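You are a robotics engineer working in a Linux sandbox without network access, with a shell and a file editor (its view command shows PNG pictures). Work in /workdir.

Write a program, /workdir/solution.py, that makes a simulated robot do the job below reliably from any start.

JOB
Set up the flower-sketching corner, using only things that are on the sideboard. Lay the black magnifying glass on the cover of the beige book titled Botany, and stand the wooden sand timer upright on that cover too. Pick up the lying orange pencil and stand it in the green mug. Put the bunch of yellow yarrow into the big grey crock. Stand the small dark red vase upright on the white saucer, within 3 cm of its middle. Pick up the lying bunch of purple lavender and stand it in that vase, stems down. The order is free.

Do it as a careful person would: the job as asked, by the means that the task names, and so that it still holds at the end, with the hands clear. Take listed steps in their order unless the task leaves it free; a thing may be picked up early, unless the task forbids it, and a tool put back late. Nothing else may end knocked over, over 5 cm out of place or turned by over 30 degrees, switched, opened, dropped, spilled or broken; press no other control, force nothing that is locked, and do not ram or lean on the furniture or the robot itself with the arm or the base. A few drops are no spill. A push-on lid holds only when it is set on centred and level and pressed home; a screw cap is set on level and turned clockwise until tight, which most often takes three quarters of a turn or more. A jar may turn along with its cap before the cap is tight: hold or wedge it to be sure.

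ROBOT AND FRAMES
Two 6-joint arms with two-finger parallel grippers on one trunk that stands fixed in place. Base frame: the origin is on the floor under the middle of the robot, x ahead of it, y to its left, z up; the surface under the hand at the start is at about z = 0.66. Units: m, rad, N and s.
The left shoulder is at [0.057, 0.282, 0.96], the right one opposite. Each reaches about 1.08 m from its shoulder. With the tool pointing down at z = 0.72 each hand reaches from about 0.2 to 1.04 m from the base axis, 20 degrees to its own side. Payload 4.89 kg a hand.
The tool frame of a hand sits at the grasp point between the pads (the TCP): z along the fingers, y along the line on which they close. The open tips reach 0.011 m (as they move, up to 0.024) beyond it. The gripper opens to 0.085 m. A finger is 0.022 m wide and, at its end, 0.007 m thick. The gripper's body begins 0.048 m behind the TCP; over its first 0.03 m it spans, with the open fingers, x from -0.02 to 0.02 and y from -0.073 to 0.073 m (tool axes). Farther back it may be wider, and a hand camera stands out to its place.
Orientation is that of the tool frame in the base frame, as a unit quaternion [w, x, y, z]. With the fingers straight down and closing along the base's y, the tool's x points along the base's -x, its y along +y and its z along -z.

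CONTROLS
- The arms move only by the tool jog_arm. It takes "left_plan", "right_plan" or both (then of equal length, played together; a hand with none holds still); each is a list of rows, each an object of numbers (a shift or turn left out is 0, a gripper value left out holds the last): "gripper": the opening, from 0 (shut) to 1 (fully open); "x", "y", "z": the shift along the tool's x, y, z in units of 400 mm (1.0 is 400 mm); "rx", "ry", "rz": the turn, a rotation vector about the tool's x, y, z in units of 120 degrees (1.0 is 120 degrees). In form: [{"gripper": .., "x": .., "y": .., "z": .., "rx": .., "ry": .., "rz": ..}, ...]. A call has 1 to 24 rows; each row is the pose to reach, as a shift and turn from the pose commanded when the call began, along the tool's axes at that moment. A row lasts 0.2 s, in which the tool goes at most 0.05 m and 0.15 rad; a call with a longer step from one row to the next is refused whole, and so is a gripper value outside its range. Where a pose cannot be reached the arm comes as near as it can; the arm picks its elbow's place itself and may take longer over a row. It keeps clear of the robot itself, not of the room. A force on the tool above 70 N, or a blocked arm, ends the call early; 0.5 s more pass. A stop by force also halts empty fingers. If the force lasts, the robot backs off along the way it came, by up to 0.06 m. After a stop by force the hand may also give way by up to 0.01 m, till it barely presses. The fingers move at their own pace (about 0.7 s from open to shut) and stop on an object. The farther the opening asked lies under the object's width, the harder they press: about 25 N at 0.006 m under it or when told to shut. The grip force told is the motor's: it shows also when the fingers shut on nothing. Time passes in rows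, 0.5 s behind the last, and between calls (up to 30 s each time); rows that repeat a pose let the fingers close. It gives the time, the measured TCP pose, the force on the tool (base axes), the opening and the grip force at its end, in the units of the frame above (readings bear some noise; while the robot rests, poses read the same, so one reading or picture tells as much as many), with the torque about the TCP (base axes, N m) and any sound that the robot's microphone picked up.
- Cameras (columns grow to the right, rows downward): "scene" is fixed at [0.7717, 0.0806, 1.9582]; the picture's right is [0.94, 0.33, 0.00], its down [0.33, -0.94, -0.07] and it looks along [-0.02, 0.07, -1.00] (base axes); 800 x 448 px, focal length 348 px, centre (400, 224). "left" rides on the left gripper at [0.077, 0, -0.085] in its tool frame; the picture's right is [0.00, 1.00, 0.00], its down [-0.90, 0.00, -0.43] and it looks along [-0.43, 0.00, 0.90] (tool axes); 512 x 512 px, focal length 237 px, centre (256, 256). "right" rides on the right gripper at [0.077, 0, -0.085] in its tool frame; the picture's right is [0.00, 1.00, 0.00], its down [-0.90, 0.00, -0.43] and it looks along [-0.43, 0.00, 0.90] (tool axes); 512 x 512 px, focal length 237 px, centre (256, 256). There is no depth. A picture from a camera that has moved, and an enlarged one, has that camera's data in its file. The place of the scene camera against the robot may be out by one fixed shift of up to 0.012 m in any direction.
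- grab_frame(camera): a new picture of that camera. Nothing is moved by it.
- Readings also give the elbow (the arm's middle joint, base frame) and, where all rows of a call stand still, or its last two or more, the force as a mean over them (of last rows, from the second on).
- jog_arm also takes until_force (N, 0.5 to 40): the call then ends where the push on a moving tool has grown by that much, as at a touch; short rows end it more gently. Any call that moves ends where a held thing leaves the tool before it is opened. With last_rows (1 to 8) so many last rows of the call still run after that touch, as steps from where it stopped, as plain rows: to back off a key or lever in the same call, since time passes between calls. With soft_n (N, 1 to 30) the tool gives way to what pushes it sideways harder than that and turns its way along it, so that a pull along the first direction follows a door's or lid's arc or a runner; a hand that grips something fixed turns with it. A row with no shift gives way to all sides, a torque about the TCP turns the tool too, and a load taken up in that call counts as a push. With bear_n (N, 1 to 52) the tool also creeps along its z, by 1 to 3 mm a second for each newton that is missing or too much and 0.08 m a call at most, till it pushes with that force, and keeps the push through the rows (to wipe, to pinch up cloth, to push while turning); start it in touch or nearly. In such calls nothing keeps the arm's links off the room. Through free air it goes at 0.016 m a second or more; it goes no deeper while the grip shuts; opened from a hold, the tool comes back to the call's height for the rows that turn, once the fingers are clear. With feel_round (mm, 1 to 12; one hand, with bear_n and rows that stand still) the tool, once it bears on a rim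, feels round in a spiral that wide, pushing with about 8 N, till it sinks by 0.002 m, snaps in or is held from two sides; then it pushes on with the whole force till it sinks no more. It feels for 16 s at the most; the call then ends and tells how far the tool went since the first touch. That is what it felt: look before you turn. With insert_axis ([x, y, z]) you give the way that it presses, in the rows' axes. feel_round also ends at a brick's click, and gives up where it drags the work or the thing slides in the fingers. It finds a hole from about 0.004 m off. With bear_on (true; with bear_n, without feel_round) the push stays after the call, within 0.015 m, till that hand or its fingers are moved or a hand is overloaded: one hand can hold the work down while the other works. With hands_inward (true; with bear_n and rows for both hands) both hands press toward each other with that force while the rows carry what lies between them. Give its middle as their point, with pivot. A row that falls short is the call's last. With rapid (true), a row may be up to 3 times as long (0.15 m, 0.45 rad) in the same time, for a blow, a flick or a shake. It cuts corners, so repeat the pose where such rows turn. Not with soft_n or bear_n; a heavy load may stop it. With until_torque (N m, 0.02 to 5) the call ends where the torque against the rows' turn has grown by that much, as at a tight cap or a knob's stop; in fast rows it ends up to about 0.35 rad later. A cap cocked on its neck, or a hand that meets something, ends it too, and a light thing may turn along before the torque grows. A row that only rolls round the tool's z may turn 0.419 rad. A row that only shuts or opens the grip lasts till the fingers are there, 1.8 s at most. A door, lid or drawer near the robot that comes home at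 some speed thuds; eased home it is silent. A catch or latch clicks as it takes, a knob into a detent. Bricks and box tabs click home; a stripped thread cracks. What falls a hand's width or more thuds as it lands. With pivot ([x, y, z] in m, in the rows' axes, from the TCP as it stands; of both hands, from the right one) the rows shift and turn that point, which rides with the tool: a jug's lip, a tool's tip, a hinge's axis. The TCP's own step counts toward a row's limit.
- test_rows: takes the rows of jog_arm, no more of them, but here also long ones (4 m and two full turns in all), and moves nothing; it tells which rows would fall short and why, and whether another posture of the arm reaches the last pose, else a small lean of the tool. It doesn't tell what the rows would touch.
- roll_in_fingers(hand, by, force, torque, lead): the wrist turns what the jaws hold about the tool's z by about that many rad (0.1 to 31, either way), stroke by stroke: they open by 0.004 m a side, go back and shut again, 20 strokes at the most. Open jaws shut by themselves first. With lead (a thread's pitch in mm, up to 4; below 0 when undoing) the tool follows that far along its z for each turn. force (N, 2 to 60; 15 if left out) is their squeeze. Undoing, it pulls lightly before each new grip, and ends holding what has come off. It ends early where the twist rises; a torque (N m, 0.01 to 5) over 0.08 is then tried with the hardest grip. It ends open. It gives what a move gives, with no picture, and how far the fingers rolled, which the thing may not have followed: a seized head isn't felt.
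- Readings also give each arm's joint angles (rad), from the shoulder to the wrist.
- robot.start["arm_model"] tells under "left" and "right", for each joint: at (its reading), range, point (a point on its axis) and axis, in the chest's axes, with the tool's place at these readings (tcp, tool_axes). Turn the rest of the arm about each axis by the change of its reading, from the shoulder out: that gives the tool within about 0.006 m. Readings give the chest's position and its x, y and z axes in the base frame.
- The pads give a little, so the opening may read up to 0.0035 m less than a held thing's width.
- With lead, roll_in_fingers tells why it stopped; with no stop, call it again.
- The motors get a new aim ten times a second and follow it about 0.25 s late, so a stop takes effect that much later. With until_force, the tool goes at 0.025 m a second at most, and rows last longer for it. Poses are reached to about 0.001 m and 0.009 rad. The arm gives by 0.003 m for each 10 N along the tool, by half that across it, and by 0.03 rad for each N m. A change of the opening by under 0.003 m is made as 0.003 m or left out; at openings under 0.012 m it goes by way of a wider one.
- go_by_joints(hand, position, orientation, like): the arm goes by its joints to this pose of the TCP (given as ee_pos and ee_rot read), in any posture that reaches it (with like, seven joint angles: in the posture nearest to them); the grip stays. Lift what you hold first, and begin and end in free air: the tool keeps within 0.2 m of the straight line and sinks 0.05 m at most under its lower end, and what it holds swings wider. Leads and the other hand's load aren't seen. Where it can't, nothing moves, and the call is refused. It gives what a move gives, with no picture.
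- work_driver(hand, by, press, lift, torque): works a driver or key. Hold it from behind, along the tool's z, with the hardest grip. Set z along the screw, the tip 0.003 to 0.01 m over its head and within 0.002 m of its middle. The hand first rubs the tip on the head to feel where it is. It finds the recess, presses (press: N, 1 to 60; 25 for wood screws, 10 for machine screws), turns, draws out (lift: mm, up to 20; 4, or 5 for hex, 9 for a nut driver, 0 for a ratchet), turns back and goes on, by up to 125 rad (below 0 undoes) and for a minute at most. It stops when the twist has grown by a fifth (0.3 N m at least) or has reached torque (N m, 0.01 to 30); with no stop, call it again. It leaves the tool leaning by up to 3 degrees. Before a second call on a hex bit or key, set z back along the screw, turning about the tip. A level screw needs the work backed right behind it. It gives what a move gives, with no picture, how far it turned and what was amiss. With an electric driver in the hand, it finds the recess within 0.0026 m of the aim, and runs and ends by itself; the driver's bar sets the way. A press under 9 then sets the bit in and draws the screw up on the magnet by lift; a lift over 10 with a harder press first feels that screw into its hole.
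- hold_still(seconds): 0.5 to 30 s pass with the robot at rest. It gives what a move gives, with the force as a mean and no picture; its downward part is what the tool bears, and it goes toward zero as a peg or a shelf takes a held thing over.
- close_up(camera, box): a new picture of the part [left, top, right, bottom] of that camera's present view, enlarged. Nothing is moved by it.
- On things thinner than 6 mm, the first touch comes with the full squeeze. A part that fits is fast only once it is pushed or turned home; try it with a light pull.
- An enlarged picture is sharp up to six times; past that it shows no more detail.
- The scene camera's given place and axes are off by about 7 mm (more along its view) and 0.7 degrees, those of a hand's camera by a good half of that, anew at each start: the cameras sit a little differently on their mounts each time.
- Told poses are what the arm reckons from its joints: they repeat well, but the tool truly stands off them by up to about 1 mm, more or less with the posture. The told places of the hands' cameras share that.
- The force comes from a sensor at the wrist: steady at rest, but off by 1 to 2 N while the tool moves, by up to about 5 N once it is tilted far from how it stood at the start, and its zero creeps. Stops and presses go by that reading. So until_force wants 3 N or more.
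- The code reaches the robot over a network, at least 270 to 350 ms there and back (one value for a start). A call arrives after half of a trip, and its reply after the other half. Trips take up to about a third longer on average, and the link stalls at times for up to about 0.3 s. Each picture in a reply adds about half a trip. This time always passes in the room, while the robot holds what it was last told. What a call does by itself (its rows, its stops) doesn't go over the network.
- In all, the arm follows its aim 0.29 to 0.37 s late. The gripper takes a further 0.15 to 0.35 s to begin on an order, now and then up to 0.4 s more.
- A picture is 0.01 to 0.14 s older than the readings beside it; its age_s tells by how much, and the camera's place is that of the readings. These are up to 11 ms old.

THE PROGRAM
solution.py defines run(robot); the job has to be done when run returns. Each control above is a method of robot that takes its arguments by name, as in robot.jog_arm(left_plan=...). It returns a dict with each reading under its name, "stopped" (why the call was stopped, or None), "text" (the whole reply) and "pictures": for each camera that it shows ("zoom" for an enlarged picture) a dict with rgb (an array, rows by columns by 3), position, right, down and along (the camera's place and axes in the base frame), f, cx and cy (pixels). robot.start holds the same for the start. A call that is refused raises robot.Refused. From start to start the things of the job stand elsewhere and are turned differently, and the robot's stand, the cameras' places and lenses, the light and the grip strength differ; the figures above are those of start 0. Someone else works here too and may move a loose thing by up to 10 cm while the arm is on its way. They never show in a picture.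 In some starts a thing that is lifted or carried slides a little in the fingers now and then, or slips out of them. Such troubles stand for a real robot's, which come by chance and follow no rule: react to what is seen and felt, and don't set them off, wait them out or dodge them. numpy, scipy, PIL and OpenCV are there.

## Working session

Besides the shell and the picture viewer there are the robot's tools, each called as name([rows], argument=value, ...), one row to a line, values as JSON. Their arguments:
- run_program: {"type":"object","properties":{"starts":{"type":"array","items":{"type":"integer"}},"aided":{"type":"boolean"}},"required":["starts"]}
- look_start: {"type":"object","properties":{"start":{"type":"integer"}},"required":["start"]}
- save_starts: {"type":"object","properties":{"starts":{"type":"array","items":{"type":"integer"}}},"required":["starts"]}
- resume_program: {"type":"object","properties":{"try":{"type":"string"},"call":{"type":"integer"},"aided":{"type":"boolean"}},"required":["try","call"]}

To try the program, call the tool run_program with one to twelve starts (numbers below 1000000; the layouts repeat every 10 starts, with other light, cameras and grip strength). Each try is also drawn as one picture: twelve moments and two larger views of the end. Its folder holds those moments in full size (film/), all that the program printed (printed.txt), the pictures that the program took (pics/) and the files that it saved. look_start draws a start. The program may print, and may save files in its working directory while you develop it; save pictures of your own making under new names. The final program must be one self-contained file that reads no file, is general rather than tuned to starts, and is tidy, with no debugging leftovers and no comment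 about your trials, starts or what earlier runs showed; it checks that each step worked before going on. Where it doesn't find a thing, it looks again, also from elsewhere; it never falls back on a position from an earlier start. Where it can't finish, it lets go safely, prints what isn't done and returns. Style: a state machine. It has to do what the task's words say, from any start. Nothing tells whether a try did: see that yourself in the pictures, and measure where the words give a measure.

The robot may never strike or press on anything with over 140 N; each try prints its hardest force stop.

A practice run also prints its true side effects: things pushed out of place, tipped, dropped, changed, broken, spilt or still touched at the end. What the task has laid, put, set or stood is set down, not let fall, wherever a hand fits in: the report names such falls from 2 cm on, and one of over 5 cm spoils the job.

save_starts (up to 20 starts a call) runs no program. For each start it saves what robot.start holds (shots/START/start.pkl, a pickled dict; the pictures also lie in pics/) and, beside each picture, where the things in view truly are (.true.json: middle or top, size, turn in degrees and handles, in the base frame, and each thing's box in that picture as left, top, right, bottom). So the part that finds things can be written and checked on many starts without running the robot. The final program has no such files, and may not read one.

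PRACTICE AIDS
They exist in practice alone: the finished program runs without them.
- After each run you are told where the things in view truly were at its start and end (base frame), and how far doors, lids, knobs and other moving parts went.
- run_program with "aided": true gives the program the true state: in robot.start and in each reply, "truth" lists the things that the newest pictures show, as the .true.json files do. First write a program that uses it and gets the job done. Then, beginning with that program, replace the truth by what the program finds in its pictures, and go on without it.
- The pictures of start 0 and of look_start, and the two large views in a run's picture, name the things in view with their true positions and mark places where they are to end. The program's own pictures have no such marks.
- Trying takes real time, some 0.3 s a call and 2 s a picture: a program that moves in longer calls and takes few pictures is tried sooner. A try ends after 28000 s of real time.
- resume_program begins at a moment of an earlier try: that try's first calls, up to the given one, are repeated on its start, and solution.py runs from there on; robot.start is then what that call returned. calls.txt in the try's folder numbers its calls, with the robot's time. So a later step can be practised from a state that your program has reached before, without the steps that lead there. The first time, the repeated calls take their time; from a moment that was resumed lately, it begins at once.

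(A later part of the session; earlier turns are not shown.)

run_program(starts=[218,215,200,201,202,203,204,205,206,207,208,209])

```text
start 218: the program ran to its end; ended at 445 s after 223 calls; force stops 0; side effects: none; picture: runs/087_start218/film.png
truly, at the start (base frame, m): magnifying glass middle [0.691, -0.126, 0.664], turned 154.0 degrees; botany book middle [0.809, -0.272, 0.696], turned -36.0 degrees; sand timer middle [0.879, 0.053, 0.7], turned 141.0 degrees; pencil middle [0.312, 0.127, 0.664], turned 45.0 degrees; yarrow bunch middle [0.471, 0.176, 0.678], turned -49.0 degrees; stoneware crock middle [0.938, -0.077, 0.779], turned -45.0 degrees; glazed vase middle [0.788, 0.003, 0.715], turned 177.0 degrees; saucer middle [0.561, -0.022, 0.669], turned 129.0 degrees; lavender bunch middle [0.702, 0.225, 0.671], turned -25.0 degrees; red vase top [0.788, 0.003, 0.665], turned 177.0 degrees
truly, at the end (base frame, m): magnifying glass middle [0.788, -0.301, 0.704], turned 150.0 degrees; botany book middle [0.809, -0.272, 0.696], turned -36.0 degrees; sand timer middle [0.831, -0.246, 0.74], turned 125.0 degrees; pencil middle [0.458, 0.486, 0.742], turned 21.0 degrees; yarrow bunch middle [0.959, -0.094, 0.76], turned -130.0 degrees; stoneware crock middle [0.938, -0.077, 0.779], turned -45.0 degrees; glazed vase middle [0.558, -0.023, 0.72], turned -180.0 degrees; saucer middle [0.561, -0.022, 0.669], turned 129.0 degrees; lavender bunch middle [0.554, -0.028, 0.779], turned 73.0 degrees; red vase top [0.558, -0.023, 0.67], turned -180.0 degrees
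truly, parts that move: middle sideboard door turns from 0 (shut) to 100 (open) degrees: 0 at the start, 0 to 0 on the way, 0 at the end

start 215: the program ran to its end; ended at 564 s after 293 calls; force stops 0; side effects: none; picture: runs/087_start215/film.png
truly, at the start (base frame, m): magnifying glass middle [0.42, -0.177, 0.664], turned -146.0 degrees; botany book middle [0.479, -0.415, 0.696], turned -81.0 degrees; sand timer middle [0.699, -0.134, 0.7], turned -176.0 degrees; pencil middle [0.41, 0.219, 0.664], turned 0.0 degrees; yarrow bunch middle [0.557, 0.141, 0.678], turned -94.0 degrees; stoneware crock middle [0.708, -0.368, 0.779], turned -90.0 degrees; glazed vase middle [0.597, -0.21, 0.715], turned 13.0 degrees; saucer middle [0.575, -0.063, 0.669], turned 164.0 degrees; lavender bunch middle [0.764, 0.052, 0.671], turned 115.0 degrees
truly, at the end (base frame, m): magnifying glass middle [0.512, -0.409, 0.704], turned 105.0 degrees; botany book middle [0.479, -0.415, 0.696], turned -81.0 degrees; sand timer middle [0.445, -0.421, 0.74], turned 154.0 degrees; pencil middle [0.782, 0.45, 0.739], turned 170.0 degrees; mug top [0.768, 0.438, 0.667], turned 170.0 degrees; yarrow bunch middle [0.694, -0.365, 0.889], turned 178.0 degrees; stoneware crock middle [0.708, -0.368, 0.779], turned -90.0 degrees; glazed vase middle [0.574, -0.063, 0.72], turned 27.0 degrees; saucer middle [0.575, -0.063, 0.669], turned 164.0 degrees; lavender bunch middle [0.571, -0.057, 0.78], turned -2.0 degrees; red vase top [0.574, -0.063, 0.67], turned 27.0 degrees
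truly, parts that move: middle sideboard door turns from 0 (shut) to 100 (open) degrees: 0 at the start, 0 to 0 on the way, 0 at the end
check: the yarrow is not where it should be
align: the other hand cannot see the pencil's lower end
align: the other hand cannot see the pencil's lower end
align: the other hand cannot see the pencil's lower end
align: the other hand cannot see the pencil's lower end
Not done: the yarrow is in the crock

start 200: the program ran to its end; ended at 448 s after 213 calls; force stops 0; side effects: none; picture: runs/087_start200/film.png
truly, at the start (base frame, m): magnifying glass middle [0.772, 0.004, 0.664], turned 54.0 degrees; botany book middle [0.773, -0.237, 0.696], turned -36.0 degrees; sand timer middle [0.727, 0.198, 0.7], turned 89.0 degrees; pencil middle [0.276, 0.162, 0.664], turned 45.0 degrees; yarrow bunch middle [0.435, 0.211, 0.678], turned -49.0 degrees; stoneware crock middle [0.969, -0.066, 0.779], turned 126.0 degrees; glazed vase middle [0.616, 0.067, 0.715], turned 80.0 degrees; saucer middle [0.489, -0.094, 0.669], turned -133.0 degrees; lavender bunch middle [0.525, 0.402, 0.671], turned 161.0 degrees
truly, at the end (base frame, m): magnifying glass middle [0.794, -0.209, 0.704], turned -30.0 degrees; botany book middle [0.773, -0.237, 0.696], turned -36.0 degrees; sand timer middle [0.758, -0.267, 0.74], turned 60.0 degrees; pencil middle [0.361, 0.588, 0.739], turned 174.0 degrees; mug top [0.371, 0.572, 0.667], turned -111.0 degrees; yarrow bunch middle [0.962, -0.06, 0.746], turned -178.0 degrees; stoneware crock middle [0.969, -0.066, 0.779], turned 126.0 degrees; glazed vase middle [0.489, -0.092, 0.72], turned 63.0 degrees; saucer middle [0.489, -0.094, 0.669], turned -133.0 degrees;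 lavender bunch middle [0.488, -0.088, 0.781], turned -58.0 degrees; red vase top [0.489, -0.092, 0.67], turned 63.0 degrees
truly, parts that move: right sideboard door turns from 0 (shut) to 100 (open) degrees: 0 at the start, 0 to 0 on the way, 0 at the end; middle sideboard door turns from 0 (shut) to 100 (open) degrees: 0 at the start, 0 to 0 on the way, 0 at the end

start 201: the program ran to its end; ended at 416 s after 208 calls; force stops 0; side effects: none; picture: runs/087_start201/film.png
truly, at the start (base frame, m): magnifying glass middle [0.595, -0.245, 0.664], turned 53.0 degrees; botany book middle [0.774, -0.308, 0.696], turned -36.0 degrees; sand timer middle [0.749, 0.072, 0.7], turned 141.0 degrees; pencil middle [0.276, 0.091, 0.664], turned 45.0 degrees; mug top [0.484, 0.394, 0.667], turned -175.0 degrees; yarrow bunch middle [0.435, 0.141, 0.678], turned -49.0 degrees; stoneware crock middle [0.902, -0.112, 0.779], turned -45.0 degrees; glazed vase middle [0.791, 0.004, 0.715], turned -107.0 degrees; saucer middle [0.504, -0.126, 0.669], turned 93.0 degrees; lavender bunch middle [0.6, 0.255, 0.671], turned 138.0 degrees
truly, at the end (base frame, m): magnifying glass middle [0.753, -0.335, 0.704], turned -30.0 degrees; botany book middle [0.774, -0.307, 0.696], turned -36.0 degrees; sand timer middle [0.794, -0.28, 0.74], turned 127.0 degrees; pencil middle [0.496, 0.412, 0.741], turned 22.0 degrees; yarrow bunch middle [0.898, -0.114, 0.755], turned -20.0 degrees; stoneware crock middle [0.902, -0.112, 0.779], turned -45.0 degrees; glazed vase middle [0.506, -0.127, 0.72], turned -108.0 degrees; saucer middle [0.504, -0.126, 0.669], turned 93.0 degrees; lavender bunch middle [0.502, -0.122, 0.782], turned -154.0 degrees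; red vase top [0.506, -0.127, 0.67], turned -108.0 degrees
truly, parts that move: right sideboard door turns from 0 (shut) to 100 (open) degrees: 0 at the start, 0 to 0 on the way, 0 at the end; middle sideboard door turns from 0 (shut) to 100 (open) degrees: 0 at the start, 0 to 0 on the way, 0 at the end

start 202: the program ran to its end; ended at 435 s after 204 calls; force stops 0; side effects: none; picture: runs/087_start202/film.png
truly, at the start (base frame, m): magnifying glass middle [0.609, -0.114, 0.664], turned 29.0 degrees; botany book middle [0.809, -0.272, 0.696], turned -36.0 degrees; sand timer middle [0.742, 0.152, 0.7], turned -59.0 degrees; pencil middle [0.312, 0.127, 0.664], turned 45.0 degrees; mug top [0.604, 0.356, 0.667], turned 152.0 degrees; yarrow bunch middle [0.471, 0.176, 0.678], turned -49.0 degrees; stoneware crock middle [0.989, -0.078, 0.779], turned 47.0 degrees; glazed vase middle [0.7, 0.021, 0.715], turned 92.0 degrees; saucer middle [0.545, -0.01, 0.669], turned -45.0 degrees; lavender bunch middle [0.582, 0.224, 0.671], turned -45.0 degrees; red vase top [0.7, 0.021, 0.665], turned 92.0 degrees
truly, at the end (base frame, m): magnifying glass middle [0.788, -0.303, 0.704], turned -30.0 degrees; botany book middle [0.809, -0.272, 0.696], turned -36.0 degrees; sand timer middle [0.832, -0.246, 0.74], turned -89.0 degrees; pencil middle [0.615, 0.37, 0.74], turned 135.0 degrees; mug top [0.604, 0.356, 0.667], turned 152.0 degrees; yarrow bunch middle [0.984, -0.068, 0.745], turned 77.0 degrees; stoneware crock middle [0.989, -0.078, 0.779], turned 47.0 degrees; glazed vase middle [0.543, -0.011, 0.72], turned 92.0 degrees; saucer middle [0.545, -0.01, 0.669], turned -45.0 degrees; lavender bunch middle [0.539, -0.007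, 0.781], turned -70.0 degrees; red vase top [0.543, -0.011, 0.67], turned 92.0 degrees
truly, parts that move: middle sideboard door turns from 0 (shut) to 100 (open) degrees: 0 at the start, 0 to 0 on the way, 0 at the end

start 203: the program ran to its end; ended at 407 s after 199 calls; force stops 0; side effects: none; picture: runs/087_start203/film.png
truly, at the start (base frame, m): magnifying glass middle [0.676, -0.168, 0.664], turned -132.0 degrees; botany book middle [0.809, -0.343, 0.696], turned -36.0 degrees; sand timer middle [0.652, -0.032, 0.7], turned -114.0 degrees; pencil middle [0.312, 0.056, 0.664], turned 45.0 degrees; mug top [0.452, 0.363, 0.667], turned 151.0 degrees; yarrow bunch middle [0.471, 0.105, 0.678], turned -49.0 degrees; stoneware crock middle [0.938, -0.148, 0.779], turned -45.0 degrees; glazed vase middle [0.779, 0.105, 0.715], turned 58.0 degrees; saucer middle [0.503, -0.156, 0.669], turned -63.0 degrees; lavender bunch middle [0.624, 0.198, 0.671], turned 127.0 degrees; red vase top [0.779, 0.105, 0.665], turned 58.0 degrees
truly, at the end (base frame, m): magnifying glass middle [0.787, -0.373, 0.704], turned 150.0 degrees; botany book middle [0.809, -0.343, 0.696], turned -36.0 degrees; sand timer middle [0.831, -0.316, 0.74], turned -129.0 degrees; pencil middle [0.439, 0.38, 0.742], turned 4.0 degrees; mug top [0.452, 0.363, 0.667], turned 151.0 degrees; yarrow bunch middle [0.937, -0.158, 0.757], turned 8.0 degrees; stoneware crock middle [0.938, -0.148, 0.779], turned -45.0 degrees; glazed vase middle [0.501, -0.156, 0.72], turned 43.0 degrees; saucer middle [0.503, -0.156, 0.669], turned -63.0 degrees; lavender bunch middle [0.503, -0.162, 0.78], turned 97.0 degrees; red vase top [0.501, -0.156, 0.67], turned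 43.0 degrees
truly, parts that move: right sideboard door turns from 0 (shut) to 100 (open) degrees: 0 at the start, 0 to 0 on the way, 0 at the end; middle sideboard door turns from 0 (shut) to 100 (open) degrees: 0 at the start, 0 to 0 on the way, 0 at the end

start 204: the program ran to its end; ended at 493 s after 242 calls; force stops 0; side effects: none; picture: runs/087_start204/film.png
truly, at the start (base frame, m): magnifying glass middle [0.525, -0.178, 0.664], turned 170.0 degrees; botany book middle [0.738, -0.272, 0.696], turned -36.0 degrees; sand timer middle [0.791, 0.07, 0.7], turned 2.0 degrees; pencil middle [0.241, 0.127, 0.664], turned 45.0 degrees; mug top [0.476, 0.414, 0.667], turned -138.0 degrees; yarrow bunch middle [0.4, 0.176, 0.678], turned -49.0 degrees; stoneware crock middle [0.867, -0.077, 0.779], turned -45.0 degrees; glazed vase middle [0.636, 0.108, 0.715], turned 106.0 degrees; saucer middle [0.541, 0.005, 0.669], turned -64.0 degrees; lavender bunch middle [0.518, 0.228, 0.671], turned -52.0 degrees; red vase top [0.636, 0.108, 0.665], turned 106.0 degrees
truly, at the end (base frame, m): magnifying glass middle [0.718, -0.302, 0.704], turned 150.0 degrees; botany book middle [0.738, -0.272, 0.696], turned -36.0 degrees; sand timer middle [0.759, -0.246, 0.74], turned -28.0 degrees; pencil middle [0.49, 0.426, 0.741], turned 62.0 degrees; mug top [0.476, 0.414, 0.667], turned -138.0 degrees; yarrow bunch middle [0.878, -0.069, 0.748], turned 92.0 degrees; stoneware crock middle [0.867, -0.077, 0.779], turned -45.0 degrees; glazed vase middle [0.541, 0.006, 0.72], turned 106.0 degrees; saucer middle [0.541, 0.005, 0.669], turned -64.0 degrees; lavender bunch middle [0.537, 0.009, 0.781], turned -148.0 degrees; red vase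 top [0.541, 0.006, 0.67], turned 106.0 degrees
truly, parts that move: right sideboard door turns from 0 (shut) to 100 (open) degrees: 0 at the start, 0 to 0 on the way, 0 at the end
grasp: the pencil has been moved
grasp: the top was not felt

start 205: the program ran to its end; ended at 586 s after 288 calls; force stops 0; side effects: none; picture: runs/087_start205/film.png
truly, at the start (base frame, m): magnifying glass middle [0.42, -0.177, 0.664], turned -146.0 degrees; botany book middle [0.479, -0.415, 0.696], turned -81.0 degrees; sand timer middle [0.699, -0.134, 0.7], turned -176.0 degrees; pencil middle [0.41, 0.219, 0.664], turned 0.0 degrees; mug top [0.768, 0.438, 0.667], turned 170.0 degrees; yarrow bunch middle [0.557, 0.142, 0.678], turned -94.0 degrees; stoneware crock middle [0.708, -0.368, 0.779], turned -90.0 degrees; glazed vase middle [0.597, -0.21, 0.715], turned 13.0 degrees; saucer middle [0.575, -0.063, 0.669], turned 164.0 degrees; lavender bunch middle [0.764, 0.052, 0.671], turned 115.0 degrees; red vase top [0.597, -0.21, 0.665], turned 13.0 degrees
truly, at the end (base frame, m): magnifying glass middle [0.513, -0.409, 0.704], turned 105.0 degrees; botany book middle [0.479, -0.415, 0.696], turned -81.0 degrees; sand timer middle [0.445, -0.422, 0.74], turned 161.0 degrees; pencil middle [0.776, 0.455, 0.739], turned -90.0 degrees; mug top [0.768, 0.438, 0.667], turned 170.0 degrees; yarrow bunch middle [0.693, -0.368, 0.757], turned -78.0 degrees; stoneware crock middle [0.708, -0.368, 0.779], turned -90.0 degrees; glazed vase middle [0.574, -0.062, 0.72], turned 29.0 degrees; saucer middle [0.575, -0.063, 0.669], turned 164.0 degrees; lavender bunch middle [0.571, -0.056, 0.78], turned -101.0 degrees; red vase top [0.574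, -0.062, 0.67], turned 29.0 degrees
truly, parts that move: middle sideboard door turns from 0 (shut) to 100 (open) degrees: 0 at the start, 0 to 0 on the way, 0 at the end
carry: stopped in row 7 (left hand): the held thing left the tool; the commanded pose is now the measured one
align: the other hand cannot see the pencil's lower end
align: the other hand cannot see the pencil's lower end
align: there is no room to lower the pencil here

start 206: the program ran to its end; ended at 425 s after 215 calls; force stops 0; side effects: none; picture: runs/087_start206/film.png
truly, at the start (base frame, m): magnifying glass middle [0.467, -0.169, 0.664], turned 126.0 degrees; botany book middle [0.738, -0.272, 0.696], turned -36.0 degrees; sand timer middle [0.68, 0.204, 0.7], turned 46.0 degrees; pencil middle [0.241, 0.127, 0.664], turned 45.0 degrees; mug top [0.36, 0.435, 0.667], turned 14.0 degrees; yarrow bunch middle [0.4, 0.176, 0.678], turned -49.0 degrees; stoneware crock middle [0.867, -0.077, 0.779], turned -45.0 degrees; glazed vase middle [0.733, 0.033, 0.715], turned -32.0 degrees; saucer middle [0.525, -0.052, 0.669], turned -142.0 degrees; lavender bunch middle [0.535, 0.198, 0.671], turned 139.0 degrees
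truly, at the end (base frame, m): magnifying glass middle [0.719, -0.301, 0.704], turned 135.0 degrees; botany book middle [0.738, -0.272, 0.696], turned -36.0 degrees; sand timer middle [0.765, -0.246, 0.74], turned 17.0 degrees; pencil middle [0.358, 0.454, 0.739], turned -161.0 degrees; mug top [0.36, 0.435, 0.667], turned 14.0 degrees; stoneware crock middle [0.867, -0.077, 0.779], turned -45.0 degrees; glazed vase middle [0.522, -0.053, 0.72], turned -31.0 degrees; saucer middle [0.525, -0.052, 0.669], turned -142.0 degrees; lavender bunch middle [0.525, -0.06, 0.778], turned -160.0 degrees; red vase top [0.522, -0.053, 0.67], turned -31.0 degrees
truly, parts that move: right sideboard door turns from 0 (shut) to 100 (open) degrees: 0 at the start, 0 to 0 on the way, 0 at the end; middle sideboard door turns from 0 (shut) to 100 (open) degrees: 0 at the start, 0 to 0 on the way, 0 at the end

start 207: the program ran to its end; ended at 425 s after 211 calls; force stops 0; side effects: none; picture: runs/087_start207/film.png
truly, at the start (base frame, m): magnifying glass middle [0.691, -0.131, 0.664], turned 42.0 degrees; botany book middle [0.809, -0.343, 0.696], turned -36.0 degrees; sand timer middle [0.569, -0.001, 0.7], turned 66.0 degrees; pencil middle [0.312, 0.056, 0.664], turned 45.0 degrees; mug top [0.429, 0.415, 0.667], turned -77.0 degrees; yarrow bunch middle [0.471, 0.105, 0.678], turned -49.0 degrees; stoneware crock middle [0.938, -0.148, 0.779], turned -45.0 degrees; glazed vase middle [0.747, 0.082, 0.715], turned -53.0 degrees; saucer middle [0.45, -0.11, 0.669], turned -65.0 degrees; lavender bunch middle [0.609, 0.2, 0.671], turned 125.0 degrees; red vase top [0.747, 0.082, 0.665], turned -53.0 degrees
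truly, at the end (base frame, m): magnifying glass middle [0.787, -0.372, 0.704], turned -30.0 degrees; botany book middle [0.809, -0.343, 0.696], turned -36.0 degrees; sand timer middle [0.83, -0.316, 0.74], turned 36.0 degrees; pencil middle [0.426, 0.434, 0.739], turned -125.0 degrees; mug top [0.429, 0.415, 0.667], turned -77.0 degrees; yarrow bunch middle [0.933, -0.139, 0.746], turned 159.0 degrees; stoneware crock middle [0.938, -0.148, 0.779], turned -45.0 degrees; glazed vase middle [0.45, -0.11, 0.72], turned -53.0 degrees; saucer middle [0.45, -0.11, 0.669], turned -65.0 degrees; lavender bunch middle [0.454, -0.115, 0.783], turned 134.0 degrees; red vase top [0.45, -0.11, 0.67], turned -53.0 degrees
truly, parts that move: middle sideboard door turns from 0 (shut) to 100 (open) degrees: 0 at the start, 0 to 0 on the way, 0 at the end
grasp: the pencil has been moved

start 208: the program ran to its end; ended at 527 s after 252 calls; force stops 0; side effects: none; picture: runs/087_start208/film.png
truly, at the start (base frame, m): magnifying glass middle [0.691, -0.126, 0.664], turned 154.0 degrees; botany book middle [0.809, -0.272, 0.696], turned -36.0 degrees; sand timer middle [0.879, 0.053, 0.7], turned 141.0 degrees; pencil middle [0.312, 0.127, 0.664], turned 45.0 degrees; mug top [0.443, 0.47, 0.667], turned 152.0 degrees; yarrow bunch middle [0.471, 0.176, 0.678], turned -49.0 degrees; stoneware crock middle [0.938, -0.077, 0.779], turned -45.0 degrees; glazed vase middle [0.788, 0.003, 0.715], turned 177.0 degrees; saucer middle [0.561, -0.022, 0.669], turned 129.0 degrees; lavender bunch middle [0.702, 0.225, 0.671], turned -25.0 degrees; red vase top [0.788, 0.003, 0.665], turned 177.0 degrees
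truly, at the end (base frame, m): magnifying glass middle [0.79, -0.302, 0.704], turned 150.0 degrees; botany book middle [0.809, -0.272, 0.696], turned -36.0 degrees; sand timer middle [0.83, -0.245, 0.74], turned 118.0 degrees; pencil middle [0.45, 0.491, 0.742], turned 29.0 degrees; mug top [0.443, 0.47, 0.667], turned 152.0 degrees; yarrow bunch middle [0.933, -0.079, 0.757], turned -36.0 degrees; stoneware crock middle [0.938, -0.077, 0.779], turned -45.0 degrees; glazed vase middle [0.559, -0.021, 0.72], turned 178.0 degrees; saucer middle [0.561, -0.022, 0.669], turned 129.0 degrees; lavender bunch middle [0.562, -0.027, 0.78], turned 118.0 degrees; red vase top [0.559, -0.021, 0.67], turned 178.0 degrees
set_down: the thing has left the fingers

start 209: the program ran to its end; ended at 421 s after 210 calls; force stops 0; side effects: none; picture: runs/087_start209/film.png
truly, at the start (base frame, m): magnifying glass middle [0.431, -0.107, 0.664], turned 144.0 degrees; botany book middle [0.773, -0.308, 0.696], turned -36.0 degrees; sand timer middle [0.704, 0.071, 0.7], turned 149.0 degrees; pencil middle [0.276, 0.091, 0.664], turned 45.0 degrees; mug top [0.39, 0.442, 0.667], turned 39.0 degrees; yarrow bunch middle [0.435, 0.14, 0.678], turned -49.0 degrees; stoneware crock middle [0.902, -0.113, 0.779], turned -45.0 degrees; glazed vase middle [0.775, -0.01, 0.715], turned -84.0 degrees; saucer middle [0.552, -0.066, 0.669], turned -48.0 degrees; lavender bunch middle [0.616, 0.25, 0.671], turned -76.0 degrees
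truly, at the end (base frame, m): magnifying glass middle [0.752, -0.338, 0.704], turned 135.0 degrees; botany book middle [0.773, -0.308, 0.696], turned -36.0 degrees; sand timer middle [0.795, -0.281, 0.74], turned 119.0 degrees; pencil middle [0.401, 0.461, 0.742], turned 20.0 degrees; mug top [0.39, 0.442, 0.667], turned 39.0 degrees; yarrow bunch middle [0.907, -0.13, 0.758], turned 24.0 degrees; stoneware crock middle [0.902, -0.113, 0.779], turned -45.0 degrees; glazed vase middle [0.553, -0.065, 0.72], turned -85.0 degrees; saucer middle [0.552, -0.066, 0.669], turned -48.0 degrees; lavender bunch middle [0.551, -0.071, 0.783], turned -4.0 degrees; red vase top [0.553, -0.065, 0.67], turned -85.0 degrees
truly, parts that move: middle sideboard door turns from 0 (shut) to 100 (open) degrees: 0 at the start, 0 to 0 on the way, 0 at the end; right sideboard door turns from 0 (shut) to 100 (open) degrees: 0 at the start, 0 to 0 on the way, 0 at the end
```

```bash
cd /workdir; cp solution.py /tmp/final_087.py; ls runs | grep ^087; ls runs/087_start215 | head -30; wc -l solution.py src/*
```

```text
087_start200
087_start201
087_start202
087_start203
087_start204
087_start205
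087_start206
087_start207
087_start208
087_start209
087_start215
087_start218
calls.txt
film
film.png
pics
printed.txt
solution.py
  2192 solution.py
   102 src/00_head.py
   132 src/10_kin.py
   195 src/20_plan.py
   226 src/30_view.py
    97 src/35_things.py
   394 src/40_find.py
   128 src/50_rig.py
   312 src/60_grasp.py
   221 src/65_crew.py
   385 src/70_job.py
  4384 total
```

View /workdir/runs/087_start215/film.png

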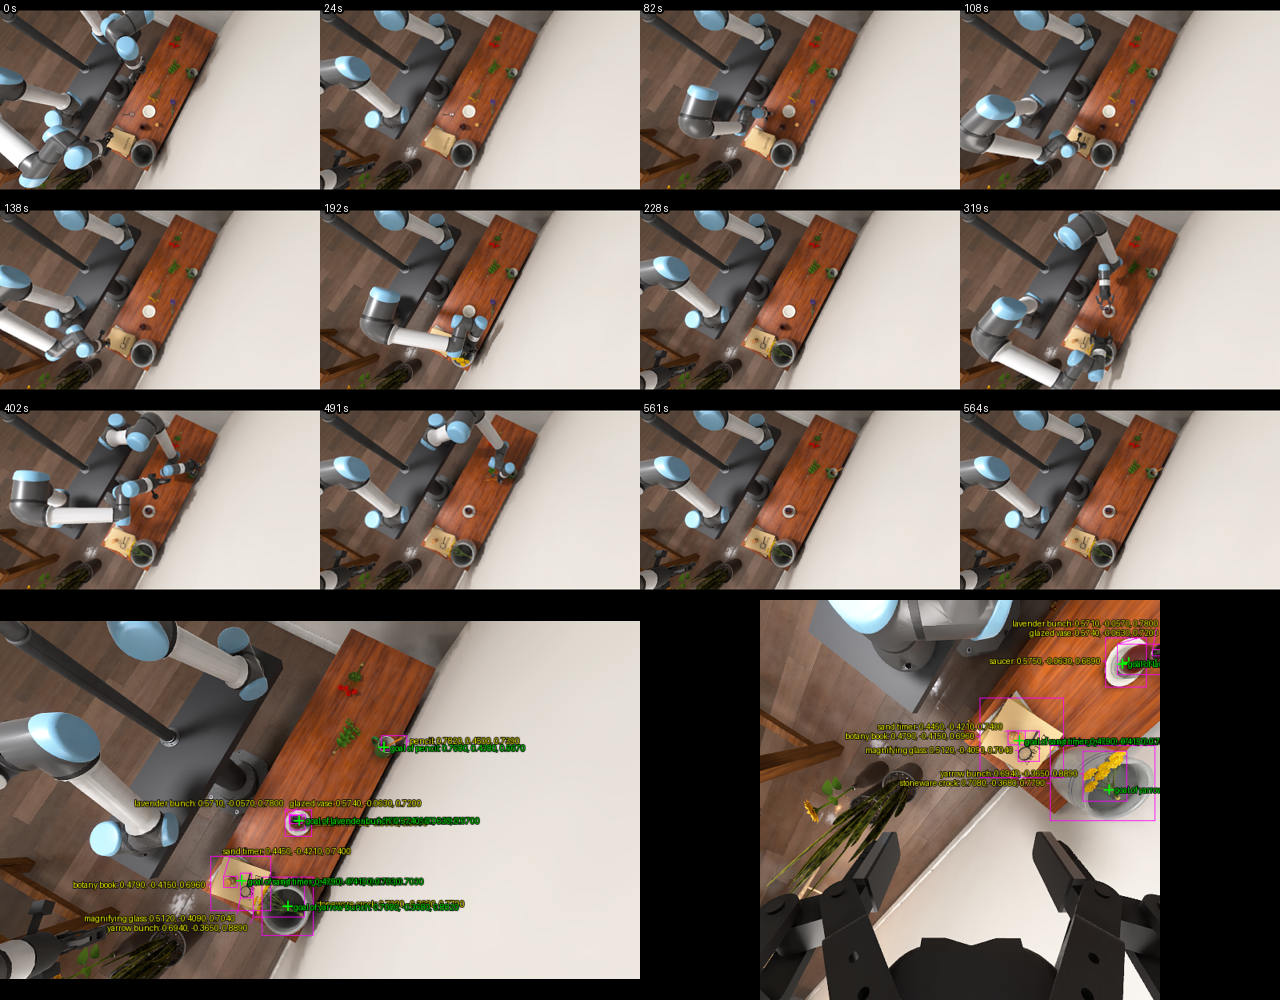

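```bash
cd /workdir; cat runs/087_start215/printed.txt; ls runs/087_start215/film; ls runs/087_start215/pics | wc -l; cat src/70_job.py
```

```text
check: the yarrow is not where it should be
align: the other hand cannot see the pencil's lower end
align: the other hand cannot see the pencil's lower end
align: the other hand cannot see the pencil's lower end
align: the other hand cannot see the pencil's lower end
Not done: the yarrow is in the crock
00_0s.png
01_24s.png
02_82s.png
03_108s.png
04_138s.png
05_192s.png
06_228s.png
07_319s.png
08_402s.png
09_491s.png
10_561s.png
11_564s.png
228
# ---------------------------------------------------------------- the job

class State(Enum):
    SURVEY, CHOOSE, SEARCH, APPROACH, SLIDE, GRASP, CARRY, ALIGN, SET_DOWN, CHECK, RECOVER, PUT_BACK, REVIEW, DONE = range(14)


LEEWAY = {"lavender": 0.002, "pencil": 0.008, "yarrow": 0.003}      # how far a lower end may be off as it goes in
BEYOND = {"lavender": 0.003, "pencil": 0.016, "yarrow": 0.0}        # how far below its set-down a floor is felt for
LEAST_DEPTH = {"lavender": 0.05, "pencil": 0.03, "yarrow": 0.02}    # how far above its set-down it may be let go


class Job(Skills):
    """The state machine. Each state's method returns the next state or raises Setback."""

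    FAILURES, ATTEMPTS, SECONDS = 6, 10, 1000       # the first two count for each thing

    def __init__(self, robot):
        super().__init__(robot)
        self.failures, self.attempts = dict.fromkeys(HOLDER, 0), dict.fromkeys(HOLDER, 0)
        self.name, self.transfer = None, None       # the thing that is being dealt with, and how
        self.wanted = None                          # the thing to search for
        self.given_up, self.reviews = set(), 0

    def run(self):
        state = State.SURVEY
        while state is not State.DONE:
            if self.rig.reading["time_s"] > self.SECONDS and state in (State.CHOOSE, State.SEARCH, State.CARRY):
                self.given_up.update(HOLDER)
                state = State.PUT_BACK if self.held else State.REVIEW
            try:
                state = getattr(self, state.name.lower())()
            except (Setback, self.rig.robot.Refused) as setback:
                print(f"{state.name.lower()}: {setback}")
                self.wanted = setback.name if isinstance(setback, Missing) else None
                state = State.DONE if state in (State.SURVEY, State.REVIEW) else State.RECOVER
        for name in HOLDER:
            if self.scene is None or name not in self.scene.placed:
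                print("Not done:", WORDS[name])

    def survey(self):
        """Finds the sideboard, the cameras' true places, and the things."""
        rig = self.rig
        views = [rig.view_of(camera, rig.robot.start["pictures"][camera]) for camera in ("scene", *ARMS)]
        board = find_board(views, SURFACE_HEIGHT)
        rig.try_strength()
        spots = [board.point(u, v) for u in np.arange(board.ends[0] - 0.15, board.ends[1], 0.12) for v in (-0.1, -0.25, -0.38)]
        spots = [spot for spot in spots if min(gap(spot, shoulder(arm)) for arm in ARMS) > 0.36]
        self.scene = Scene(board, clutter=[(*spot[:2], -1, 0.1, board.z + 0.25) for spot in spots])
        for arm in ARMS:
            self.parking[arm] = parking_posture(self.planner().space(arm, FULL_OPENING), arm, views[0].pose.p)
        for arm in ARMS:
            views += self.sweep(arm, (0.12, 0.0, -0.12), (1.3, -1.3, 0.3))
        views += self.overview()
        rig.camera_error = calibrate(views, board)
        views = [view.corrected(rig.camera_error[view.camera]) for view in views]
        self.scene.board = board = find_board(views, SURFACE_HEIGHT)
        for name in dict.fromkeys([*HOLDER.values(), *HOLDER]):
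            self.note(name, views)
        places_along = [board.local(pose.p)[0] + side for pose in self.scene.things.values() for side in (-0.1, 0.1)]
        board.ends = (min(board.ends[0], *places_along), max(board.ends[1], *places_along))
        self.scene.clutter = find_clutter(views, self.scene)
        return State.CHOOSE

    def note(self, name, views):
        """Searches the views for a thing, on the top and on the book, and tells whether it was found."""
        scene, board = self.scene, self.scene.board
        heights = [BOOK_TOP] if name == "book" else [0.0, BOOK_TOP] if name in BODY else [0.0]
        for height in heights:
            pose = find_anywhere(name, views, board, board.z + height)
            if pose and name in BODY and abs(scene.support(name, pose) - pose.p[2]) > 0.001:
                pose = find_near(name, views, Pose(at_height(pose.p, scene.support(name, pose)), pose.R), 0.05)
            if pose:
                scene.things[name] = pose
                return True
        return False

    def choose(self):
        """Picks the next thing whose holder is ready, and a way to take it there."""
        scene = self.scene
        for name, holder in HOLDER.items():
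            if name in scene.placed or {name, holder} & self.given_up or (holder in HOLDER and holder not in scene.placed):
                continue
            self.name, self.transfer = name, None
            kind = AWKWARD[name] if AWKWARD.get(name) in scene.things else name
            self.wanted = next((needed for needed in (kind, holder) if needed not in scene.things), None)
            if self.wanted:
                return State.SEARCH
            if kind == name and name not in LENGTH and scene.rests_in_place(name):
                scene.placed.add(name)
                continue
            transfers = self.transfers_for(kind) if self.attempts[name] < self.ATTEMPTS else []
            if transfers:
                self.attempts[name] += 1
                self.transfer = transfers[self.failures[name] // 2 % len(transfers)]
                del scene.things[kind]
                scene.things[self.transfer.name] = self.transfer.thing
                return State.APPROACH
        return State.REVIEW

    def transfers_for(self, kind):
        """The best ways to move a thing; the lavender may also be pushed aside first."""
        present, transfers = {arm: self.rig.joints(arm) for arm in ARMS}, []
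        others = {name: pose for name, pose in self.scene.things.items() if name != kind}
        for taken_as in ("lavender", "cramped lavender") if self.name == "lavender" else (kind,):
            scene = replace(self.scene, things={**others, taken_as: self.scene.things[kind]})
            transfers += Planner(scene, self.parking).transfers(taken_as, present)
        detour = 4 + self.attempts[self.name]
        return sorted(transfers, key=lambda transfer: transfer.cost + detour * (transfer.name not in HOLDER))[:3]

    def search(self):
        """Looks all over the sideboard for a thing that is not where it was."""
        name, scene = self.wanted.split()[-1], self.scene
        kinds = [name, AWKWARD[name]] if name in AWKWARD else [name]
        for kind in kinds:
            scene.things.pop(kind, None)
        scene.placed -= {name} | {held for held in HOLDER if HOLDER[held] == name}
        views = self.overview()
        for arm in (None, *ARMS):
            if arm:
                views += self.sweep(arm, (0.3, 0.1, -0.1), (0.3, -0.6, 1.0))
            kind = next((kind for kind in kinds if self.note(kind, views)), None)
            if kind:
                own = tubes_of(kind, scene.things[kind])
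                scene.clutter = [tube for tube in scene.clutter if all(gap(tube, part) > part[3] + 0.03 for part in own)]
                return State.CHOOSE
        if name in LENGTH and HOLDER[name] in scene.things and self.is_in_place(name, None):
            scene.things[name] = scene.things[HOLDER[name]]
            scene.placed.add(name)
        else:
            print(f"the {name} cannot be found")
            self.given_up.add(name)
        return State.CHOOSE

    def approach(self):
        """Takes the open hand over the thing and looks at it from there."""
        transfer, rig = self.transfer, self.rig
        name, arm = transfer.name, transfer.arm
        self.park(other(arm))
        self.go(arm, transfer.q_hover)
        rig.set_opening(arm, FULL_OPENING if rig.opening(arm) > 0.08 else GRIP[name].opening)
        if self.relocate(name, arm) > 0.015:
            return State.CHOOSE
        self.go(arm, transfer.q_hover)
        must(rig.set_opening(arm, GRIP[name].opening))
        return State.SLIDE if name == "cramped lavender" else State.GRASP

    def reach_down(self):
        """Lowers the open fingers round the thing. Returns the tool's pose."""
        rig, name, arm = self.rig, self.transfer.name, self.transfer.arm
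        pose = self.scene.things[name] @ self.transfer.grasp
        must(rig.move(arm, pose.backed(0.05), 0.015))
        if not self.has_gone(name, arm):
            if GRIP[name].tip_height is None:
                must(rig.move(arm, pose, 0.005, until_force=5))
            else:
                pose = self.feel_for_top(arm, pose, GRIP[name])
            if not self.has_gone(name, arm):
                return pose
        raise Setback(f"the {name} has been moved")

    def slide(self):
        """Pushes the lavender, which lies loose between the open fingers, to where there is room round its heads."""
        rig, arm, down = self.rig, self.transfer.arm, self.transfer.set_down
        way = down.pose.p - down.above.p
        rig.move(arm, self.reach_down().shifted(way), 0.005, until_force=6)
        rig.move(arm, rig.aim[arm].shifted(-0.006 * unit(way)), 0.005)
        must(rig.move(arm, rig.aim[arm].backed(HOVER), 0.012))
        self.wanted = self.name
        return State.SEARCH

    def grasp(self):
        """Closes the fingers on the thing and lifts it."""
        rig, transfer = self.rig, self.transfer
        name, arm = transfer.name, transfer.arm
        pose = self.reach_down()
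        self.close_on(arm, GRIP[name])
        transfer.grasp = self.scene.things[name].inverse() @ pose
        self.held[arm] = transfer
        must(rig.move(arm, pose.shifted(0.015 * UP), 0.005))
        must(rig.move(arm, pose.shifted(LIFT * UP), 0.014))
        self.check_hold(arm)
        return State.CARRY

    def carry(self):
        """Takes the thing to just above its place."""
        transfer = self.transfer
        name, arm = transfer.name, transfer.arm
        if name in UPRIGHT:
            return State.PUT_BACK
        down = self.planner().set_down(name, arm, transfer.grasp, self.rig.joints(arm))
        if down is None:
            self.park(other(arm))
            down = self.planner().set_down(name, arm, transfer.grasp, self.rig.joints(arm))
        if down is None:
            self.failures[name] += 1
            return State.PUT_BACK
        transfer.set_down = down
        self.go(arm, down.q_above)
        self.check_hold(arm)
        return State.ALIGN

    def align(self):
        """Sees where the holder is now, and how a long thing hangs in the fingers, and corrects for both."""
        rig, transfer = self.rig, self.transfer
        name, arm, holder = transfer.name, transfer.arm, HOLDER[transfer.name]
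        views = self.watch_lower_end() if name in LOWER_END else self.look_at_held() if name == "yarrow" else []
        for _ in range(4):
            tool, before, thing = rig.pose(arm), self.scene.things[holder], self.as_seen(views)
            off = float(np.linalg.norm(thing.p - self.held_pose().p)) if thing else 0.0
            grasp = thing.inverse() @ tool if thing and off > LEEWAY[name] else transfer.grasp
            self.relocate(holder, arm, views)
            shift = self.scene.things[holder].p - before.p
            down = Planner(self.scene, self.parking).corrected(transfer, grasp, shift)
            crowded = self.planner().corrected(transfer, grasp, shift) is None
            transfer.grasp = grasp
            if np.linalg.norm(shift) > 0.02 or (down and np.linalg.norm(down.above.p - tool.p) > 0.05):
                return State.CARRY
            if crowded:
                self.park(other(arm))
            if down is None:
                raise Setback(f"there is no room to lower the {name} here")
            transfer.set_down = down
            must(rig.move(arm, down.above, 0.008))
            if crowded or not thing or max(off, np.linalg.norm(shift)) < 2 * LEEWAY[name]:
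                return State.SET_DOWN
            views = self.look_at_held()
        raise Setback(f"the {name} does not keep still")

    def held_pose(self):
        return self.rig.pose(self.transfer.arm) @ self.transfer.grasp.inverse()

    def look_at_held(self):
        """A close picture of the yarrow from above, or of another long thing's lower end by the other hand."""
        camera, half = ("scene", 0.25) if self.transfer.name == "yarrow" else (other(self.transfer.arm), 0.12)
        return [self.rig.look_closely(self.rig.look(camera), corners_round(self.held_pose().p, half))]

    def sights(self, views):
        name, tool = self.transfer.name, self.rig.pose(self.transfer.arm)
        return list(filter(None, (sight_lower_end(name, view, self.held_pose(), tool) for view in views)))

    def as_seen(self, views):
        """The held thing's pose as the views show it, or None."""
        name, tool = self.transfer.name, self.rig.pose(self.transfer.arm)
        if name == "yarrow":
            return pose_by_heads(views[0], self.held_pose(), tool)
        sights = self.sights(views)
        return hanging_pose(name, sights, self.held_pose(), tool) if sights else None

    def watch_lower_end(self):
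        """Pictures by the other hand: across the pads, and for the lavender from a second side."""
        name, arm, tool = self.transfer.name, self.transfer.arm, self.rig.pose(self.transfer.arm)
        end = self.held_pose().apply(AXIS_HEIGHT[name] * UP)
        needed = 2 if name == "lavender" else 1
        first = tool.R[:, 1 if name == "lavender" else 2]
        views, seen = [], 0
        for elevation in (0.55,) * 2 * needed + (0.8,):
            avoided = [view.pose.p - end for view in views] or [first]
            new = self.watch(other(arm), [end + 0.04 * UP, end - 0.03 * UP], avoided, elevation, 0.12)
            views, seen = views + new, seen + len(self.sights(new))
            if seen >= needed:
                break
        else:
            raise Setback(f"the other hand cannot see the {name}'s lower end")
        self.check_hold(arm)
        return views

    def set_down(self):
        """Lowers the thing till it is borne and, if its holder is still there, lets go."""
        name, arm, holder = self.transfer.name, self.transfer.arm, HOLDER[self.transfer.name]
        self.lower_into_place()
        if self.has_gone(holder, other(arm) if name in LENGTH else arm):
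            must(self.rig.move(arm, self.transfer.set_down.above, 0.008))
            if self.relocate(holder, arm) > 0.01:
                return State.CARRY
            self.lower_into_place()
        self.release(arm)
        return State.CHECK

    def lower_into_place(self):
        name, arm = self.transfer.name, self.transfer.arm
        if self.lower(arm, self.transfer.set_down.pose, BEYOND.get(name, 0.008)) > LEAST_DEPTH.get(name, 0.025):
            raise Setback(f"the {name} met something on its way down")

    def check(self):
        """Makes sure by sight that the thing is in its place."""
        name, arm = self.transfer.name, self.transfer.arm
        if name not in LENGTH:
            pose = self.scene.things[name]
            self.scene.things[name] = Pose(at_height(pose.p, self.scene.support(name, pose)), turn(azimuth(pose.R[:, 0]) * UP))
        if self.is_in_place(name, arm):
            self.scene.placed.add(name)
            return State.CHOOSE
        raise Missing(name)

    def is_in_place(self, name, arm):
        if name not in LENGTH:
            self.relocate(name, arm)
            return self.scene.rests_in_place(name)
        holder = self.scene.things[HOLDER[name]]
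        self.scene.placed.add(name)
        seen = any(shows_in_holder(name, view, holder) for view in self.glimpses(arm, holder.p + LENGTH[name] * UP))
        self.scene.placed.discard(name)
        return seen

    def recover(self):
        """After a setback: frees the hands, and goes on with what is still held or looks for what is not."""
        rig, name = self.rig, self.name
        self.failures[name] += 1
        if self.failures[name] >= self.FAILURES:
            self.given_up.add(name)
        if self.failures[name] >= 3 * self.FAILURES:
            return State.DONE
        for arm in [arm for arm in self.held if not self.holds(arm)]:
            lost = self.held.pop(arm)
            self.scene.things[lost.name] = rig.pose(arm) @ lost.grasp.inverse()
        if self.transfer:
            self.draw_back(self.transfer)
        if self.held:
            self.transfer = next(iter(self.held.values()))
            slipping = rig.opening(self.transfer.arm) < 0.75 * GRIP[self.transfer.name].width
            hopeless = slipping or self.wanted or name in self.given_up or self.failures[name] % 3 == 0
            return State.PUT_BACK if hopeless else State.CARRY
        self.wanted = self.wanted or name
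        return State.SEARCH

    def draw_back(self, transfer):
        """Takes the hand straight back out of a tight place."""
        rig, arm = self.rig, transfer.arm
        tool, down = rig.pose(arm), transfer.set_down
        if arm in self.held:
            if gap(tool.p, down.above.p) < 0.08 and tool.p[2] < down.above.p[2]:
                rig.move(arm, down.above, 0.008)
            elif tool.p[2] < self.scene.board.z + LIFT:
                rig.move(arm, tool.shifted(LIFT * UP), 0.01)
            return
        rig.set_opening(arm, max(rig.opening(arm), GRIP[transfer.name].opening))
        behind = tool.backed(GRIP[transfer.name].retreat)
        q = joints_for(arm, [tool, behind], np.sign(rig.joints(arm)[4]))
        room, room_behind = self.planner().space(arm, rig.opening(arm)).room(q)
        if room < 0.02 and room_behind > room:
            rig.move(arm, behind, 0.012, until_force=10)

    def put_back(self):
        """Sets the held thing down on a free part of the top or, if it cannot get there, on what is under it."""
        rig, (arm, transfer) = self.rig, next(iter(self.held.items()))
        down = Planner(self.scene, self.parking).put_back(transfer.name, arm, transfer.grasp, rig.joints(arm))
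        if down and self.failures[self.name] < 2 * self.FAILURES:
            transfer.set_down = down
            self.park(other(arm))
            self.go(arm, down.q_above)
            self.lower(arm, down.pose, 0.008)
        else:
            self.lower(arm, Pose(at_height(rig.pose(arm).p, self.scene.board.z), rig.aim[arm].R), 0.0)
        self.release(arm)
        self.park(arm)
        if self.wanted:
            self.scene.things.pop(self.wanted, None)
        self.wanted = transfer.name
        return State.SEARCH

    def review(self):
        """With the hands out of the way, makes sure that all that was placed is still there."""
        scene = self.scene
        for arm in ARMS:
            self.park(arm)
        self.reviews += 1
        for name in [name for name in HOLDER if name in scene.placed and (name, True) != ("vase", "lavender" in scene.placed)]:
            try:
                there = self.is_in_place(name, None)
            except Missing:
                there = False
            if there:
                scene.placed.add(name)
            elif self.reviews < 3 and name not in self.given_up:
                self.name, self.transfer, self.wanted = name, None, name
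                return State.SEARCH
            else:
                scene.placed.discard(name)
        for arm in ARMS:
            self.park(arm)
        return State.DONE


def run(robot):
    Job(robot).run()
```

```bash
cd /workdir; cat runs/087_start215/calls.txt | awk 'NR>=1' | sed -n 1,400p | awk '{print}' | grep -n "" | sed -n '150,260p' | cut -c1-200; ls runs/087_start215/pics | grep png | tr '\n' ' '
```

```text
150:150 309.5 s jog_arm
151:151 311.2 s jog_arm
152:152 313.0 s jog_arm
153:153 318.9 s jog_arm
154:154 320.3 s jog_arm
155:155 320.6 s grab_frame
156:156 321.0 s close_up
157:157 325.9 s jog_arm
158:158 329.4 s jog_arm
159:159 331.4 s jog_arm
160:160 331.7 s grab_frame
161:161 332.1 s close_up
162:162 334.7 s jog_arm
163:163 334.9 s grab_frame
164:164 335.4 s close_up
165:165 337.1 s jog_arm
166:166 342.8 s jog_arm
167:167 345.4 s jog_arm
168:168 347.9 s jog_arm
169:169 348.2 s grab_frame
170:170 350.1 s jog_arm
171:171 352.8 s jog_arm
172:172 353.1 s grab_frame
173:173 359.5 s jog_arm
174:174 361.4 s jog_arm
175:175 365.3 s jog_arm
176:176 367.1 s jog_arm
177:177 367.3 s grab_frame
178:178 369.0 s jog_arm
179:179 370.9 s jog_arm
180:180 371.2 s grab_frame
181:181 374.5 s jog_arm
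182:182 376.7 s jog_arm
183:183 377.8 s jog_arm
184:184 378.1 s grab_frame
185:185 379.9 s jog_arm
186:186 381.6 s jog_arm
187:187 383.4 s jog_arm
188:188 389.2 s jog_arm
189:189 391.7 s jog_arm
190:190 397.6 s jog_arm
191:191 398.9 s jog_arm
192:192 399.2 s grab_frame
193:193 399.7 s close_up
194:194 401.5 s jog_arm
195:195 401.8 s grab_frame
196:196 402.2 s close_up
197:197 405.7 s jog_arm
198:198 406.0 s grab_frame
199:199 406.4 s close_up
200:200 408.0 s jog_arm
201:201 411.0 s jog_arm
202:202 411.3 s grab_frame
203:203 411.8 s close_up
204:204 413.6 s jog_arm
205:205 413.9 s grab_frame
206:206 414.3 s close_up
207:207 417.8 s jog_arm
208:208 418.0 s grab_frame
209:209 418.5 s close_up
210:210 420.0 s jog_arm
211:211 423.1 s jog_arm
212:212 423.4 s grab_frame
213:213 423.8 s close_up
214:214 425.6 s jog_arm
215:215 425.9 s grab_frame
216:216 426.4 s close_up
217:217 429.9 s jog_arm
218:218 430.2 s grab_frame
219:219 430.7 s close_up
220:220 432.2 s jog_arm
221:221 438.5 s jog_arm
222:222 441.4 s jog_arm
223:223 443.2 s jog_arm
224:224 447.6 s jog_arm
225:225 449.3 s jog_arm
226:226 453.4 s jog_arm
227:227 456.5 s jog_arm
228:228 458.1 s jog_arm
229:229 460.2 s jog_arm
230:230 465.0 s jog_arm
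231:231 466.3 s jog_arm
232:232 466.6 s grab_frame
233:233 467.0 s close_up
234:234 467.5 s close_up
235:235 467.9 s close_up
236:236 470.8 s jog_arm
237:237 475.4 s jog_arm
238:238 476.5 s jog_arm
239:239 476.8 s grab_frame
240:240 478.4 s jog_arm
241:241 480.3 s jog_arm
242:242 480.6 s grab_frame
243:243 483.8 s jog_arm
244:244 486.2 s jog_arm
245:245 487.3 s jog_arm
246:246 487.6 s grab_frame
247:247 489.4 s jog_arm
248:248 491.1 s jog_arm
249:249 492.9 s jog_arm
250:250 494.7 s jog_arm
251:251 499.4 s jog_arm
252:252 501.1 s jog_arm
253:253 507.0 s jog_arm
254:254 508.3 s jog_arm
255:255 508.6 s grab_frame
256:256 509.0 s close_up
257:257 511.7 s jog_arm
258:258 512.0 s grab_frame
259:259 512.4 s close_up
260:260 516.7 s jog_arm
000_left.png 000_right.png 000_scene.png 008_left.png 011_left.png 013_left.png 017_right.png 020_right.png 022_right.png 025_scene.png 026_zoom.png 027_zoom.png 028_zoom.png 032_right.png 036_right.png 041_right.png 048_right.png 053_right.png 057_right.png 063_right.png 067_right.png 069_right.png 078_right.png 083_right.png 086_right.png 092_right.png 095_right.png 100_right.png 108_scene.png 109_zoom.png 110_right.png 114_left.png 115_scene.png 116_zoom.png 119_right.png 120_scene.png 121_zoom.png 123_right.png 124_zoom.png 128_right.png 129_zoom.png 132_scene.png 133_zoom.png 134_zoom.png 135_zoom.png 140_right.png 143_right.png 145_right.png 151_right.png 155_right.png 159_right.png 163_left.png 167_left.png 171_left.png 184_right.png 185_zoom.png 189_right.png 190_zoom.png 192_right.png 193_zoom.png 199_right.png 202_left.png 208_left.png 211_left.png 215_left.png 224_right.png 225_zoom.png 228_right.png 229_zoom.png 231_right.png 232_zoom.png 235_right.png 236_zoom.png 238_right.png 239_zoom.png 241_right.png 242_zoom.png 246_right.png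 247_zoom.png 249_right.png 250_zoom.png 252_right.png 253_zoom.png 267_scene.png 268_zoom.png 269_zoom.png 270_zoom.png 274_left.png 277_left.png 281_left.png 291_right.png 292_zoom.png 294_right.png 295_zoom.png 297_right.png 299_zoom.png 301_right.png 302_zoom.png 304_right.png 305_zoom.png 311_right.png 312_scene.png 313_zoom.png 316_left.png 317_scene.png 318_zoom.png 322_scene.png 323_zoom.png 324_scene.png 325_zoom.png 326_scene.png 327_zoom.png 328_scene.png 329_zoom.png 
```

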